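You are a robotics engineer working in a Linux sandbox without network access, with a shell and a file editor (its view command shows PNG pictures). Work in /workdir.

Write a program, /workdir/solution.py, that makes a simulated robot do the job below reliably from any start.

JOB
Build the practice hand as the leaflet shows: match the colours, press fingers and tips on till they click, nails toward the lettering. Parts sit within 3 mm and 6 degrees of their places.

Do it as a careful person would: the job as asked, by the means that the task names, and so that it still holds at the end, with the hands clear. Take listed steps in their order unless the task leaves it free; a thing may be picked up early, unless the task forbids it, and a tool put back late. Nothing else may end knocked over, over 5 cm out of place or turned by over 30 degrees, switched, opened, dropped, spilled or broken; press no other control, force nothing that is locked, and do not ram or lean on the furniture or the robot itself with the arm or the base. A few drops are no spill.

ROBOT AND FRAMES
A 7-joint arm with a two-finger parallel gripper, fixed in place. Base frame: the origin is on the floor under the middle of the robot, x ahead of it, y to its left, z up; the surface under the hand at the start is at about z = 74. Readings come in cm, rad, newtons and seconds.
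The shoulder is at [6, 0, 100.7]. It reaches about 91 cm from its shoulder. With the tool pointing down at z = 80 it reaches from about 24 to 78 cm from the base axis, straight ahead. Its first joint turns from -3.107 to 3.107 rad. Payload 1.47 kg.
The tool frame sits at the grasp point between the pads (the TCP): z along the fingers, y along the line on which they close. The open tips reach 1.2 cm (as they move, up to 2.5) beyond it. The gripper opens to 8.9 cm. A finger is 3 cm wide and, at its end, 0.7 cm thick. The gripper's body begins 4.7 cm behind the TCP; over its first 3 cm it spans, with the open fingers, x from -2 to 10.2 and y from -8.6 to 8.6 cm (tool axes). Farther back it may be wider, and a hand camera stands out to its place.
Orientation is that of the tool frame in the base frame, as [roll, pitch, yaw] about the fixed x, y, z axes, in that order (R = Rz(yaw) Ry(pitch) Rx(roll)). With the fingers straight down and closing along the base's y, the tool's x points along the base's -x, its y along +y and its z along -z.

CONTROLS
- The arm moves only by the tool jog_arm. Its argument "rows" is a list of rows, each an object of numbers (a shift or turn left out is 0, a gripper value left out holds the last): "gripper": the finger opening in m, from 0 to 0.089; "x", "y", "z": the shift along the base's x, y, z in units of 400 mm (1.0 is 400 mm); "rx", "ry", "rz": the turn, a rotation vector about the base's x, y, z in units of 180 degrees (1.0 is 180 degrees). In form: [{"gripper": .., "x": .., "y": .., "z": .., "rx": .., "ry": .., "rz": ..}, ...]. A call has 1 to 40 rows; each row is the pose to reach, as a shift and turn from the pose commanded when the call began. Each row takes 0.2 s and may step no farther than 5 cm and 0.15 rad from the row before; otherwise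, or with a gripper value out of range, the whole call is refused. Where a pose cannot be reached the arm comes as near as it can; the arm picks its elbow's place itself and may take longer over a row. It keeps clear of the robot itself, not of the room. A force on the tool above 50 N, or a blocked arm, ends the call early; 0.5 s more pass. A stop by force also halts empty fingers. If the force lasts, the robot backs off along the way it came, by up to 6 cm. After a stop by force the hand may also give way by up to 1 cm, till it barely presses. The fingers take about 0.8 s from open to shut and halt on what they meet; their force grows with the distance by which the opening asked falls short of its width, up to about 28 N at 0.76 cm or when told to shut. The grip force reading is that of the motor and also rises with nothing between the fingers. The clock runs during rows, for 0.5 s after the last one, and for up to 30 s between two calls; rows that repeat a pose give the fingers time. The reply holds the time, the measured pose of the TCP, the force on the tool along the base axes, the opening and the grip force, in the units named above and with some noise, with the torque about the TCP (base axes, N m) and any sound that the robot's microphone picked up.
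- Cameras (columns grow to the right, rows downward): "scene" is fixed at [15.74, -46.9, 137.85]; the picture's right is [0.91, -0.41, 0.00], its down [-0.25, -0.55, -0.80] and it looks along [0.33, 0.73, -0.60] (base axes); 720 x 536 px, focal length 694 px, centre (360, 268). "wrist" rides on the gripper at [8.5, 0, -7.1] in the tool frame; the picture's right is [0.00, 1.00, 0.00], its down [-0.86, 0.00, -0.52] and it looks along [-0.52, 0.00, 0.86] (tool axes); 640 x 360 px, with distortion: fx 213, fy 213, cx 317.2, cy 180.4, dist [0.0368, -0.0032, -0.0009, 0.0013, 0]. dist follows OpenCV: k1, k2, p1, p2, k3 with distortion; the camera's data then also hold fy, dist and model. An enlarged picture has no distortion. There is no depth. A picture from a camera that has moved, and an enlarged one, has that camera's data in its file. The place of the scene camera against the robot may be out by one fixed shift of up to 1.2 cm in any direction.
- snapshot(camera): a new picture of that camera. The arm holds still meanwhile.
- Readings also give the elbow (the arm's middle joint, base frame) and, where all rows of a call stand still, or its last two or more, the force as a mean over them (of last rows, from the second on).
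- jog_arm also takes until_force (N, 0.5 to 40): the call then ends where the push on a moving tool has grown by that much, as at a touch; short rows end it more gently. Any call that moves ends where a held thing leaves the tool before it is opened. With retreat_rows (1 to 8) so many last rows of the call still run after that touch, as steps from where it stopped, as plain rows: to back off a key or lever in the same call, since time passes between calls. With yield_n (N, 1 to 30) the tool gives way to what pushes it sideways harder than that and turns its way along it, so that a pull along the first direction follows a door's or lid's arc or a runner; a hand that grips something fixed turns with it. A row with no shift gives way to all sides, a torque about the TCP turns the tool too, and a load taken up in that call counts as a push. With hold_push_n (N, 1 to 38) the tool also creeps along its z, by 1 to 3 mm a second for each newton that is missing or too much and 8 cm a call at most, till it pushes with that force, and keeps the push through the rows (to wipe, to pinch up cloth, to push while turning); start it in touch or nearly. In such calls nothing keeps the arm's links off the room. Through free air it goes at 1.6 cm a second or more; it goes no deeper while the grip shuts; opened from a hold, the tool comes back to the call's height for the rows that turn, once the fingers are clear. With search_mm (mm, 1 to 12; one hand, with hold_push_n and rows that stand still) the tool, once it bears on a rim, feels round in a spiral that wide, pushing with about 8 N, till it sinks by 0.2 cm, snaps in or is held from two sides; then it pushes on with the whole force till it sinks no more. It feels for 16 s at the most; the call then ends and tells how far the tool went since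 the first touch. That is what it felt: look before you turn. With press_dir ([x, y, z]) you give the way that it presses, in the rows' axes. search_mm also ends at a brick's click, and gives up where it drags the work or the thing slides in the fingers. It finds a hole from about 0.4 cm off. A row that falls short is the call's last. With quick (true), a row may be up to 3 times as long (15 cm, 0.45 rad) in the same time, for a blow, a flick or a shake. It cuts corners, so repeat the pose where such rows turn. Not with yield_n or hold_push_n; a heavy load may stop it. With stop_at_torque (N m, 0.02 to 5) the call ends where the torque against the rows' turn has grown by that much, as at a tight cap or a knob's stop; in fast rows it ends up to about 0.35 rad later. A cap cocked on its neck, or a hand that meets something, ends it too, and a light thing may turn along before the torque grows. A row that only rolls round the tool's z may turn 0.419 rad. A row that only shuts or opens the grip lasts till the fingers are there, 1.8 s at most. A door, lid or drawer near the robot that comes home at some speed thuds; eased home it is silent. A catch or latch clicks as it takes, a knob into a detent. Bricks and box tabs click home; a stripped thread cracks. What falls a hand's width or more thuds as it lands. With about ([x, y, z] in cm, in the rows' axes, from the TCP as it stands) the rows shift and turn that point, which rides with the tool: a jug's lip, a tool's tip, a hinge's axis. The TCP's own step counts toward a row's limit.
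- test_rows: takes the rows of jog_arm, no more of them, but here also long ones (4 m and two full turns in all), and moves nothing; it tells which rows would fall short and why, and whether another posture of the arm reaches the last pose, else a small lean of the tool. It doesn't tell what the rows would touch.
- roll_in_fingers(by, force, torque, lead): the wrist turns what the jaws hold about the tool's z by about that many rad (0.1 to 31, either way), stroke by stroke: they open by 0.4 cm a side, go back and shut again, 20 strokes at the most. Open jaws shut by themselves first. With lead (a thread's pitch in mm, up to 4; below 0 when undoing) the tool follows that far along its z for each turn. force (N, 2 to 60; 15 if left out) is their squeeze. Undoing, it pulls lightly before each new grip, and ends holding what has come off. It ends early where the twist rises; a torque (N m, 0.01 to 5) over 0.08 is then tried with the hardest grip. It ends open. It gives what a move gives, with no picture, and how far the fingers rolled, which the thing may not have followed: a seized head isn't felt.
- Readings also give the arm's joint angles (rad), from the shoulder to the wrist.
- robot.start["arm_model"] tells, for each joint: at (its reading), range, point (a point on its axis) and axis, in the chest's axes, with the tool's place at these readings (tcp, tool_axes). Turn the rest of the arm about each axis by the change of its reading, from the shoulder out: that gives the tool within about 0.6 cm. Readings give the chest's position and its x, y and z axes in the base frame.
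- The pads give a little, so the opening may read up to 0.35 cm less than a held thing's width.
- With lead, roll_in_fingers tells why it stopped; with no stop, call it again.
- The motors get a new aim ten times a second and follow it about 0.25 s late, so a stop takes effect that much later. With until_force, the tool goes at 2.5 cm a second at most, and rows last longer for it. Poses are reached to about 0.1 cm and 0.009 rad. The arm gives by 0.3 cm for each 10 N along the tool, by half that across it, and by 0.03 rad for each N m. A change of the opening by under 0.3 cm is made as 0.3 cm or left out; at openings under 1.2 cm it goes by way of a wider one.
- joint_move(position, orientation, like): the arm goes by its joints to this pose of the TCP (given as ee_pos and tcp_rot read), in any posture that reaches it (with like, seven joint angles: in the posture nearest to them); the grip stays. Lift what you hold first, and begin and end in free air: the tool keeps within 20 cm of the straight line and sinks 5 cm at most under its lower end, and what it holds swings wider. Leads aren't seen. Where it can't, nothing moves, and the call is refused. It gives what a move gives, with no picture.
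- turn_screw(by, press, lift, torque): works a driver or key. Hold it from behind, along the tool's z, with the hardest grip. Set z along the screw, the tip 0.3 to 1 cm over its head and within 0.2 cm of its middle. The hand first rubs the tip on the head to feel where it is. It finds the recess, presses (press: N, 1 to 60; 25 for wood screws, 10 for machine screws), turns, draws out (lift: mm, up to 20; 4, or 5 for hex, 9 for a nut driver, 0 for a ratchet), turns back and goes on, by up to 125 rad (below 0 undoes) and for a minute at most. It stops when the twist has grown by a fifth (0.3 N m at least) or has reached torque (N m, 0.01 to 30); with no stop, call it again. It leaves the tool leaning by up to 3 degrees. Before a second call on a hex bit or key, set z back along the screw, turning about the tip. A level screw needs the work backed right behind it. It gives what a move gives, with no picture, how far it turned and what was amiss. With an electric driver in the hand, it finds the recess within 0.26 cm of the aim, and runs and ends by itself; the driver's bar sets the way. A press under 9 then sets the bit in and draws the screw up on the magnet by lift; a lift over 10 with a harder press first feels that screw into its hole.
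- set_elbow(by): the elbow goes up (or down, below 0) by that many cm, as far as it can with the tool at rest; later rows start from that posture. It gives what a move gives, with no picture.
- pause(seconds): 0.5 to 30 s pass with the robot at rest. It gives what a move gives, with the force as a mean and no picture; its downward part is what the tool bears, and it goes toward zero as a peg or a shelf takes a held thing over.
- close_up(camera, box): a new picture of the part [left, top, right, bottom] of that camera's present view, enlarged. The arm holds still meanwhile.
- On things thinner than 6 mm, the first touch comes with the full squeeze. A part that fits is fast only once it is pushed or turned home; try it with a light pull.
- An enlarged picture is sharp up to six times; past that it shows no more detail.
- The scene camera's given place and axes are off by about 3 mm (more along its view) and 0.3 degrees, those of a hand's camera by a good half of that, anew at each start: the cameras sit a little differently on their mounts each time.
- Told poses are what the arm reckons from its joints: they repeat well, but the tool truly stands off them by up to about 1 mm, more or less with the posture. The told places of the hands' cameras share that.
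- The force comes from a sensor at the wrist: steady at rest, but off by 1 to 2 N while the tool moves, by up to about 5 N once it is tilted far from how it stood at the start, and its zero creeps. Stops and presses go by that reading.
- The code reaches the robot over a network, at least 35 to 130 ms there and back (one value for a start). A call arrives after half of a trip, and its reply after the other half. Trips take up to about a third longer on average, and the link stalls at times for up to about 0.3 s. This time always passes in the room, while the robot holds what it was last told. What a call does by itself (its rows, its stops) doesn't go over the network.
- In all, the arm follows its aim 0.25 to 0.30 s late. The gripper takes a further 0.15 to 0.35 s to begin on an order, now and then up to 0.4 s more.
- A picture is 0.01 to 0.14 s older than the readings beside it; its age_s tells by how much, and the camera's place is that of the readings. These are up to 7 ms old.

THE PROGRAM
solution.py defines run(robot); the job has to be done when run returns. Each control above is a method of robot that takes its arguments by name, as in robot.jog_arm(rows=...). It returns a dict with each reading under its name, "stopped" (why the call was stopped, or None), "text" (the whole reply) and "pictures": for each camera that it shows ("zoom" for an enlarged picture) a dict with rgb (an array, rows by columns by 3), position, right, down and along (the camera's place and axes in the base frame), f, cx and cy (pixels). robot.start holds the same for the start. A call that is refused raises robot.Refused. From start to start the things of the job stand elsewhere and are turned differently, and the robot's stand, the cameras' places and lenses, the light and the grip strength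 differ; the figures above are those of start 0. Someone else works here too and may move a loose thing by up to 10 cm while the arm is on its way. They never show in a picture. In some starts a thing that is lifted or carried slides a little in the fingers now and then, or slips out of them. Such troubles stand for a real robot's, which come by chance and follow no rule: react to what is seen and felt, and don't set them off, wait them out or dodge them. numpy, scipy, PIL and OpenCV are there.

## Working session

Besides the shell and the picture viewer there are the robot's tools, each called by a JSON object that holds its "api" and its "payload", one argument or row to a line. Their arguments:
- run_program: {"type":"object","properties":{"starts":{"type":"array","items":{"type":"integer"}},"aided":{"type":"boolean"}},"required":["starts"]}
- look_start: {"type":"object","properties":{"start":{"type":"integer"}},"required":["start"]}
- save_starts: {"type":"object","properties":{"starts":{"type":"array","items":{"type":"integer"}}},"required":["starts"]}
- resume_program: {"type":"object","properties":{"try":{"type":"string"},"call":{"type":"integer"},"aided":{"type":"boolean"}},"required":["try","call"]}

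Start 0 reads:
time_s: 0.0
ee_pos: [35.05, 38.46, 99.17]
tcp_rot: [-3.141, 0.0, -3.14]
wrist_force: [0.0, 0.0, 0.0]
ft_torque: [0.0, 0.0, 0.0]
opening: 8.88
grip_force: 0.0
joint angles: [0.908, 0.026, 0.016, 1.939, -0.002, 1.178, -2.218]
elbow: [9.58, 4.82, 129.91]
chest position: [-0.02, 0.0, 100.7]
chest axes: [[1.0, 0.0004, 0.0], [-0.0004, 1.0, 0.0], [0.0, 0.0, 1.0]]
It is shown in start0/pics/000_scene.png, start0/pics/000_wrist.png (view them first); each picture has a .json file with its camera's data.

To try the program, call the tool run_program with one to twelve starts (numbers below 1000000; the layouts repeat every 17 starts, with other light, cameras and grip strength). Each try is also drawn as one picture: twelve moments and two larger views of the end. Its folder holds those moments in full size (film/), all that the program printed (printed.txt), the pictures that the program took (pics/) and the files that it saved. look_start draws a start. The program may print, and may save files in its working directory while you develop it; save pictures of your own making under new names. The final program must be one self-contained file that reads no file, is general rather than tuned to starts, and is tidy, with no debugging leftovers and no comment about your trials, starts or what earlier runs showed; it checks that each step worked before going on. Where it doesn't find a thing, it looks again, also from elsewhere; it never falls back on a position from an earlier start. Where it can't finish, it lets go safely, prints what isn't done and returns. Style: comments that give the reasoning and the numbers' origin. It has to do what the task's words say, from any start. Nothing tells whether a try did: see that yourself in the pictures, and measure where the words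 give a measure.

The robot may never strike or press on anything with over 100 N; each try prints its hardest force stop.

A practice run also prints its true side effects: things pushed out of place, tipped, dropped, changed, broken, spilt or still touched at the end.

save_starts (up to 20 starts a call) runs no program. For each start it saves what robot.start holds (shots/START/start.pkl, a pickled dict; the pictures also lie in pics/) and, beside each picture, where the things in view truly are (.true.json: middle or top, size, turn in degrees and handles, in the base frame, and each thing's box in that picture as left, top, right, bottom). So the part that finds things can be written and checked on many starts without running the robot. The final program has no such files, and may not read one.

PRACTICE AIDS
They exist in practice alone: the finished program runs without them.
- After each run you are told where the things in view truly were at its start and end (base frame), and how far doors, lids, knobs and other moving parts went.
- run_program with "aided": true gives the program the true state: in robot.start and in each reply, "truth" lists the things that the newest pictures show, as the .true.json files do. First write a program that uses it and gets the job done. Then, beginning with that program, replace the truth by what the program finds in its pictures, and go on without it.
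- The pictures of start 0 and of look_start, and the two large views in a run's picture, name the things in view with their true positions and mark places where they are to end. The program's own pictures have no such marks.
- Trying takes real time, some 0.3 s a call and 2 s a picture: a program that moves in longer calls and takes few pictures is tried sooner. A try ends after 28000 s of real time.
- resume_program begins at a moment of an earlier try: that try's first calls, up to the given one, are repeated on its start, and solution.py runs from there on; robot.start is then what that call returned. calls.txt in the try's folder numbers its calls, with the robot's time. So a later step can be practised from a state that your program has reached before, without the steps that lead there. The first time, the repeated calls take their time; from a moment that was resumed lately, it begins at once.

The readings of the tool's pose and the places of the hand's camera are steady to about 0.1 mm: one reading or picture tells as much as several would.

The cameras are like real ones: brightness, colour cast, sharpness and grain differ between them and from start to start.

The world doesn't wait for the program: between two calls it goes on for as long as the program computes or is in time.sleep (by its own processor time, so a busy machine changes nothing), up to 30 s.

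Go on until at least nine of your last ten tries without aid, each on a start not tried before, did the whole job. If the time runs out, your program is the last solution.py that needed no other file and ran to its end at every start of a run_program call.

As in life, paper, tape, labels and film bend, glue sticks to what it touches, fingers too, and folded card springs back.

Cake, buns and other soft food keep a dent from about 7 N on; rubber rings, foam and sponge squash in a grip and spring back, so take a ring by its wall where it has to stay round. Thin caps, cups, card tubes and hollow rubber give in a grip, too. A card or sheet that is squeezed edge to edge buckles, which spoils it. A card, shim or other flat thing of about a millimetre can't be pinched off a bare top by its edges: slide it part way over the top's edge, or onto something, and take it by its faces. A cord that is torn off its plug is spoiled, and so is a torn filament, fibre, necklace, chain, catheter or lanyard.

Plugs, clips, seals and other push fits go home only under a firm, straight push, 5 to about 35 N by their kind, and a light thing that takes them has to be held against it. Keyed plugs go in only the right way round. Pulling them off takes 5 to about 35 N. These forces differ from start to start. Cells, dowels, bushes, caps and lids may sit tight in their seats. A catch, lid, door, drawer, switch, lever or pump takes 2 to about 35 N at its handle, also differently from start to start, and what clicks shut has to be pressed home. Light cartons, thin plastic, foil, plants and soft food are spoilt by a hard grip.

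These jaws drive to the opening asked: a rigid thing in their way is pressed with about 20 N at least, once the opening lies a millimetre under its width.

```bash
cd /workdir; ls -laR . | head -50; cat start0/pics/*.json; nproc; free -g; python3 -c "import cv2, numpy, scipy; print(cv2.__version__, numpy.__version__, scipy.__version__)"
```

```text
.:
total 16
drwxr-xr-x  4 agent agent 4096 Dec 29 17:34 .
drwxr-xr-x 22 root  root  4096 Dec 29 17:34 ..
drwxr-xr-x  2 agent agent 4096 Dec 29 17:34 pics
drwxr-xr-x  3 agent agent 4096 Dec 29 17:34 start0

./pics:
total 8
drwxr-xr-x 2 agent agent 4096 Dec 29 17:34 .
drwxr-xr-x 4 agent agent 4096 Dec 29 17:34 ..

./start0:
total 12
drwxr-xr-x 3 agent agent 4096 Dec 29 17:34 .
drwxr-xr-x 4 agent agent 4096 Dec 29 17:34 ..
drwxr-xr-x 2 agent agent 4096 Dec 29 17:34 pics

./start0/pics:
total 860
drwxr-xr-x 2 agent agent   4096 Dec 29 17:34 .
drwxr-xr-x 3 agent agent   4096 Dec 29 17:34 ..
-rw-r--r-- 1 agent agent    196 Jan  1  1970 000_scene.json
-rw-r--r-- 1 agent agent 540993 Jan  1  1970 000_scene.png
-rw-r--r-- 1 agent agent    274 Jan  1  1970 000_wrist.json
-rw-r--r-- 1 agent agent 316839 Jan  1  1970 000_wrist.png
{"position": [15.74, -46.9, 137.85], "right": [0.9104, -0.4138, 0.0], "down": [-0.2481, -0.5458, -0.8004], "along": [0.3312, 0.7287, -0.5995], "f": 693.9, "cx": 360.0, "cy": 268.0, "age_s": 0.034}{"position": [26.51, 38.37, 106.22], "right": [-0.0024, 1.0, -0.0018], "down": [0.8553, 0.0029, 0.5181], "along": [0.5181, -0.0003, -0.8553], "f": 213.0, "cx": 317.2, "cy": 180.4, "fy": 213.0, "dist": [0.0368, -0.0032, -0.0009, 0.0013, 0], "model": "radial", "age_s": 0.021}2
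               total        used        free      shared  buff/cache   available
Mem:               3           0           3           0           0           3
Swap:              0           0           0
4.12.0 2.3.5 1.16.1
```

View /workdir/start0/pics/000_scene.png

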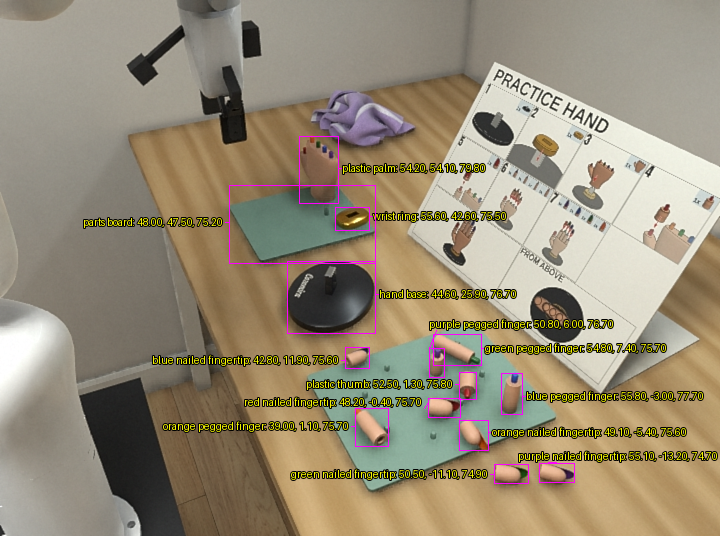

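View /workdir/start0/pics/000_wrist.png

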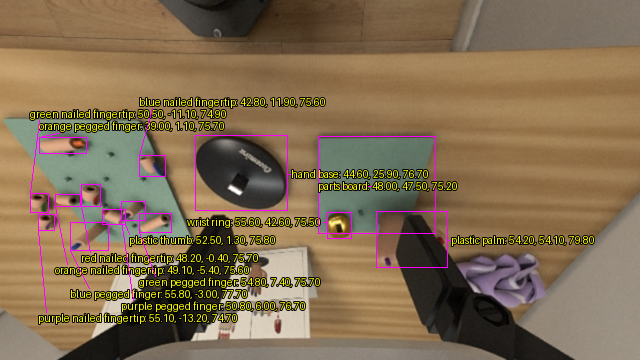

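{"api": "save_starts", "payload": {
  "starts": [0,1,2,3,4,5,6,7,8,9,10,11,12,13,14,15,16]
}}

```text
shots/0: start.pkl, pics/000_scene.true.json, pics/000_wrist.true.json
shots/1: start.pkl, pics/000_scene.true.json, pics/000_wrist.true.json
shots/2: start.pkl, pics/000_scene.true.json, pics/000_wrist.true.json
shots/3: start.pkl, pics/000_scene.true.json, pics/000_wrist.true.json
shots/4: start.pkl, pics/000_scene.true.json, pics/000_wrist.true.json
shots/5: start.pkl, pics/000_scene.true.json, pics/000_wrist.true.json
shots/6: start.pkl, pics/000_scene.true.json, pics/000_wrist.true.json
shots/7: start.pkl, pics/000_scene.true.json, pics/000_wrist.true.json
shots/8: start.pkl, pics/000_scene.true.json, pics/000_wrist.true.json
shots/9: start.pkl, pics/000_scene.true.json, pics/000_wrist.true.json
shots/10: start.pkl, pics/000_scene.true.json, pics/000_wrist.true.json
shots/11: start.pkl, pics/000_scene.true.json, pics/000_wrist.true.json
shots/12: start.pkl, pics/000_scene.true.json, pics/000_wrist.true.json
shots/13: start.pkl, pics/000_scene.true.json, pics/000_wrist.true.json
shots/14: start.pkl, pics/000_scene.true.json, pics/000_wrist.true.json
shots/15: start.pkl, pics/000_scene.true.json, pics/000_wrist.true.json
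shots/16: start.pkl, pics/000_scene.true.json, pics/000_wrist.true.json
```

```bash
cd /workdir; ls -R shots/0; cat shots/0/pics/000_scene.true.json; echo; python3 -c "
import pickle
d=pickle.load(open('shots/0/start.pkl','rb'))
for k,v in d.items():
    if k=='pictures':
        for c,p in v.items(): print(c,{a:(b if a!='rgb' else b.shape) for a,b in p.items()})
    else: print(k,':',v)
"
```

```text
shots/0:
pics
start.pkl

shots/0/pics:
000_scene.json
000_scene.png
000_scene.true.json
000_wrist.json
000_wrist.png
000_wrist.true.json
{"time_s": 0.0, "things": [{"name": "hand base", "centre": [44.6, 25.9, 76.7], "size": [15.5, 12.4, 5.4], "yaw": -130.0, "tilt": 0, "foot_top_z": [74.0, 79.4], "box": [287, 261, 375, 333]}, {"name": "wrist ring", "centre": [55.6, 42.6, 75.5], "size": [5.8, 4.4, 1.4], "yaw": 13.0, "tilt": 0, "foot_top_z": [74.8, 76.2], "box": [335, 207, 369, 230]}, {"name": "plastic palm", "centre": [54.2, 54.1, 79.8], "size": [11.8, 3.6, 10.1], "yaw": -83.0, "tilt": 0, "foot_top_z": [74.8, 84.9], "box": [299, 136, 338, 203]}, {"name": "plastic thumb", "centre": [52.5, 1.3, 75.8], "size": [2.2, 2.2, 3.3], "yaw": -45.0, "tilt": 94, "foot_top_z": [74.4, 77.2], "box": [459, 372, 476, 399]}, {"name": "red nailed fingertip", "centre": [48.2, -0.4, 75.7], "size": [2.0, 2.1, 3.6], "yaw": 47.0, "tilt": 93, "foot_top_z": [74.4, 77.1], "box": [428, 398, 460, 417]}, {"name": "orange pegged finger", "centre": [39.0, 1.1, 75.7], "size": [1.9, 1.9, 5.3], "yaw": 152.0, "tilt": 91, "foot_top_z": [74.7, 76.8], "box": [355, 408, 388, 446]}, {"name": "orange nailed fingertip", "centre": [49.1, -5.4, 75.6], "size": [1.8, 1.9, 3.6], "yaw": -12.0, "tilt": 92, "foot_top_z": [74.4, 76.8], "box": [459, 420, 488, 450]}, {"name": "green pegged finger", "centre": [54.8, 7.4, 75.7],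 "size": [1.9, 1.9, 6.5], "yaw": -150.0, "tilt": 91, "foot_top_z": [74.4, 77.0], "box": [433, 334, 481, 365]}, {"name": "green nailed fingertip", "centre": [50.5, -11.1, 74.9], "size": [1.8, 1.9, 3.6], "yaw": 48.0, "tilt": 92, "foot_top_z": [73.6, 76.1], "box": [494, 464, 528, 483]}, {"name": "blue pegged finger", "centre": [55.8, -3.0, 77.7], "size": [1.9, 1.9, 5.8], "yaw": -90.0, "tilt": 0, "foot_top_z": [74.8, 80.6], "box": [501, 373, 522, 414]}, {"name": "blue nailed fingertip", "centre": [42.8, 11.9, 75.6], "size": [1.8, 1.9, 3.6], "yaw": 88.0, "tilt": 92, "foot_top_z": [74.4, 76.8], "box": [345, 347, 369, 368]}, {"name": "purple pegged finger", "centre": [50.8, 6.0, 76.7], "size": [1.8, 1.8, 3.9], "yaw": -90.0, "tilt": 0, "foot_top_z": [74.8, 78.7], "box": [429, 348, 444, 377]}, {"name": "purple nailed fingertip", "centre": [55.1, -13.2, 74.7], "size": [1.6, 1.7, 3.6], "yaw": 38.0, "tilt": 92, "foot_top_z": [73.7, 75.8], "box": [539, 463, 574, 482]}, {"name": "parts board", "centre": [48.0, 47.5, 75.2], "size": [18.0, 20.0, 2.4], "yaw": -90.0, "tilt": 0, "foot_top_z": [74.0, 76.4], "box": [229, 185, 375, 263]}]}
stopped : None
text : time_s: 0.0
ee_pos: [35.05, 38.46, 99.17]
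tcp_rot: [-3.141, 0.0, -3.14]
wrist_force: [0.0, 0.0, 0.0]
ft_torque: [0.0, 0.0, 0.0]
opening: 8.88
grip_force: 0.0
joint angles: [0.908, 0.026, 0.016, 1.939, -0.002, 1.178, -2.218]
elbow: [9.58, 4.82, 129.91]
chest position: [-0.02, 0.0, 100.7]
chest axes: [[1.0, 0.0004, 0.0], [-0.0004, 1.0, 0.0], [0.0, 0.0, 1.0]]
time_s : 0.0
ee_pos : [35.05, 38.46, 99.17]
tcp_rot : [-3.141, 0.0, -3.14]
wrist_force : [0.0, 0.0, 0.0]
ft_torque : [0.0, 0.0, 0.0]
opening : 8.88
grip_force : 0.0
joint angles : [0.908, 0.026, 0.016, 1.939, -0.002, 1.178, -2.218]
elbow : [9.58, 4.82, 129.91]
chest position : [-0.02, 0.0, 100.7]
chest axes : [[1.0, 0.0004, 0.0], [-0.0004, 1.0, 0.0], [0.0, 0.0, 1.0]]
scene {'position': array([ 15.74, -46.9 , 137.85]), 'right': array([ 0.9104, -0.4138,  0.    ]), 'down': array([-0.2481, -0.5458, -0.8004]), 'along': array([ 0.3312,  0.7287, -0.5995]), 'f': 693.9, 'cx': 360.0, 'cy': 268.0, 'age_s': 0.034, 'rgb': (536, 720, 3)}
wrist {'position': array([ 26.51,  38.37, 106.22]), 'right': array([-0.0024,  1.    , -0.0018]), 'down': array([0.8553, 0.0029, 0.5181]), 'along': array([ 5.181e-01, -3.000e-04, -8.553e-01]), 'f': 213.0, 'cx': 317.2, 'cy': 180.4, 'fy': 213.0, 'dist': array([ 0.0368, -0.0032, -0.0009,  0.0013,  0.    ]), 'model': 'radial', 'age_s': 0.021, 'rgb': (360, 640, 3)}
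arm_model : {'at': [0.90757, 0.02548, 0.01641, 1.93889, -0.00105, 1.17757, -2.21779], 'range': [[-3.05433, 3.05433], [-2.02458, 2.05949], [-3.05433, 3.05433], [-0.05236, 3.15905], [-3.05433, 3.05433], [-1.65806, 3.10669], [-3.05433, 3.05433]], 'point': [[6.0, 0.0, 0.0], [6.0, 0.0, 0.0], [6.46, 0.59, 29.29], [9.62, 4.78, 29.16], [30.47, 32.39, 23.18], [30.47, 32.39, 23.18], [35.05, 38.45, 13.47]], 'axis': [[0.0, 0.0, 1.0], [-0.788, 0.6157, 0.0], [0.0157, 0.0201, 0.9997], [-0.798, 0.6026, 0.0004], [0.5564, 0.7371, -0.3836], [-0.7983, 0.6023, -0.0005], [0.0002, -0.0006, -1.0]], 'slides': [False, False, False, False, False, False, False], 'tcp': [35.06, 38.44, -1.51], 'tool_axes': [[-1.0, -0.0007, -0.0002], [-0.0007, 1.0, -0.0006], [0.0002, -0.0006, -1.0]]}
```

```bash
cd /workdir; mkdir -p view; python3 -c "
import pickle, cv2, numpy as np
ims=[]
for s in range(17):
    d=pickle.load(open(f'shots/{s}/start.pkl','rb'))
    im=d['pictures']['scene']['rgb'][:,:,::-1].copy()
    cv2.putText(im,str(s),(10,30),0,1,(0,0,255),2)
    ims.append(im)
    print(s,d['ee_pos'],d['tcp_rot'],d['chest position'],d['pictures']['scene']['position'],d['pictures']['scene']['f'],d['pictures']['wrist']['f'])
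ims.append(np.zeros_like(ims[0]))
for k in range(3):
    g=ims[6*k:6*k+6]
    cv2.imwrite(f'view/m{k}.png',np.vstack([np.hstack(g[:3]),np.hstack(g[3:])]))
"
```

```text
0 [35.05, 38.46, 99.17] [-3.141, 0.0, -3.14] [-0.02, 0.0, 100.7] [ 15.74 -46.9  137.85] 693.9 213.0
1 [9.19, 45.42, 103.53] [3.14, 0.0, -3.142] [0.0, -0.02, 100.71] [-58.61  60.4  136.91] 695.4 213.0
2 [43.82, 30.52, 104.59] [-3.142, 0.0, -3.141] [0.01, -0.01, 100.68] [-19.58 -52.84 166.12] 736.3 213.0
3 [41.67, 23.46, 106.59] [3.142, 0.0, -3.141] [-0.0, 0.0, 100.7] [-35.15  65.27 153.13] 671.1 213.0
4 [40.76, 27.9, 106.11] [3.141, -0.002, 3.142] [-0.02, -0.01, 100.7] [-46.73  64.06 146.24] 671.0 213.0
5 [45.23, 7.31, 100.75] [3.139, 0.001, -3.14] [-0.0, -0.0, 100.7] [-12.23  76.55 162.88] 541.7 213.0
6 [43.52, 30.96, 102.92] [-3.142, 0.0, 3.142] [0.01, 0.02, 100.71] [-31.61  56.86 152.33] 669.7 213.0
7 [21.46, 37.57, 105.47] [3.141, 0.0, 3.141] [-0.0, -0.01, 100.68] [-35.2   58.69 153.81] 598.1 213.0
8 [41.49, 20.39, 104.24] [-3.141, 0.0, 3.142] [0.01, -0.01, 100.69] [ 35.96 -20.15 134.89] 636.1 213.0
9 [2.7, 50.65, 99.92] [3.14, 0.002, -3.14] [0.0, 0.0, 100.69] [ 55.15 -10.17 138.81] 635.8 213.0
10 [42.99, 31.67, 103.05] [3.141, 0.0, 3.141] [0.01, -0.01, 100.68] [-10.43 -64.97 155.64] 736.3 213.0
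11 [42.14, 28.84, 108.01] [3.141, 0.0, 3.141] [0.01, -0.0, 100.71] [ 10.13 -34.62 155.27] 705.8 213.0
12 [-1.41, 51.45, 103.63] [-3.142, 0.0, -3.141] [-0.0, 0.02, 100.69] [ 28.69 -22.48 135.39] 671.9 213.0
13 [21.77, 43.5, 102.76] [-3.142, 0.0, -3.141] [-0.02, 0.01, 100.7] [-26.54  77.16 157.43] 496.8 213.0
14 [43.46, 27.48, 100.84] [3.142, 0.003, 3.14] [-0.02, -0.0, 100.71] [-21.53  76.63 157.32] 540.7 213.0
15 [5.03, 41.13, 106.62] [-3.142, 0.0, -3.142] [0.01, -0.0, 100.71] [ 49.   -49.3  162.86] 736.3 213.0
16 [5.38, 47.98, 98.28] [-3.141, 0.0, -3.142] [0.0, -0.01, 100.7] [ 24.07 -21.01 133.85] 688.7 213.0
```

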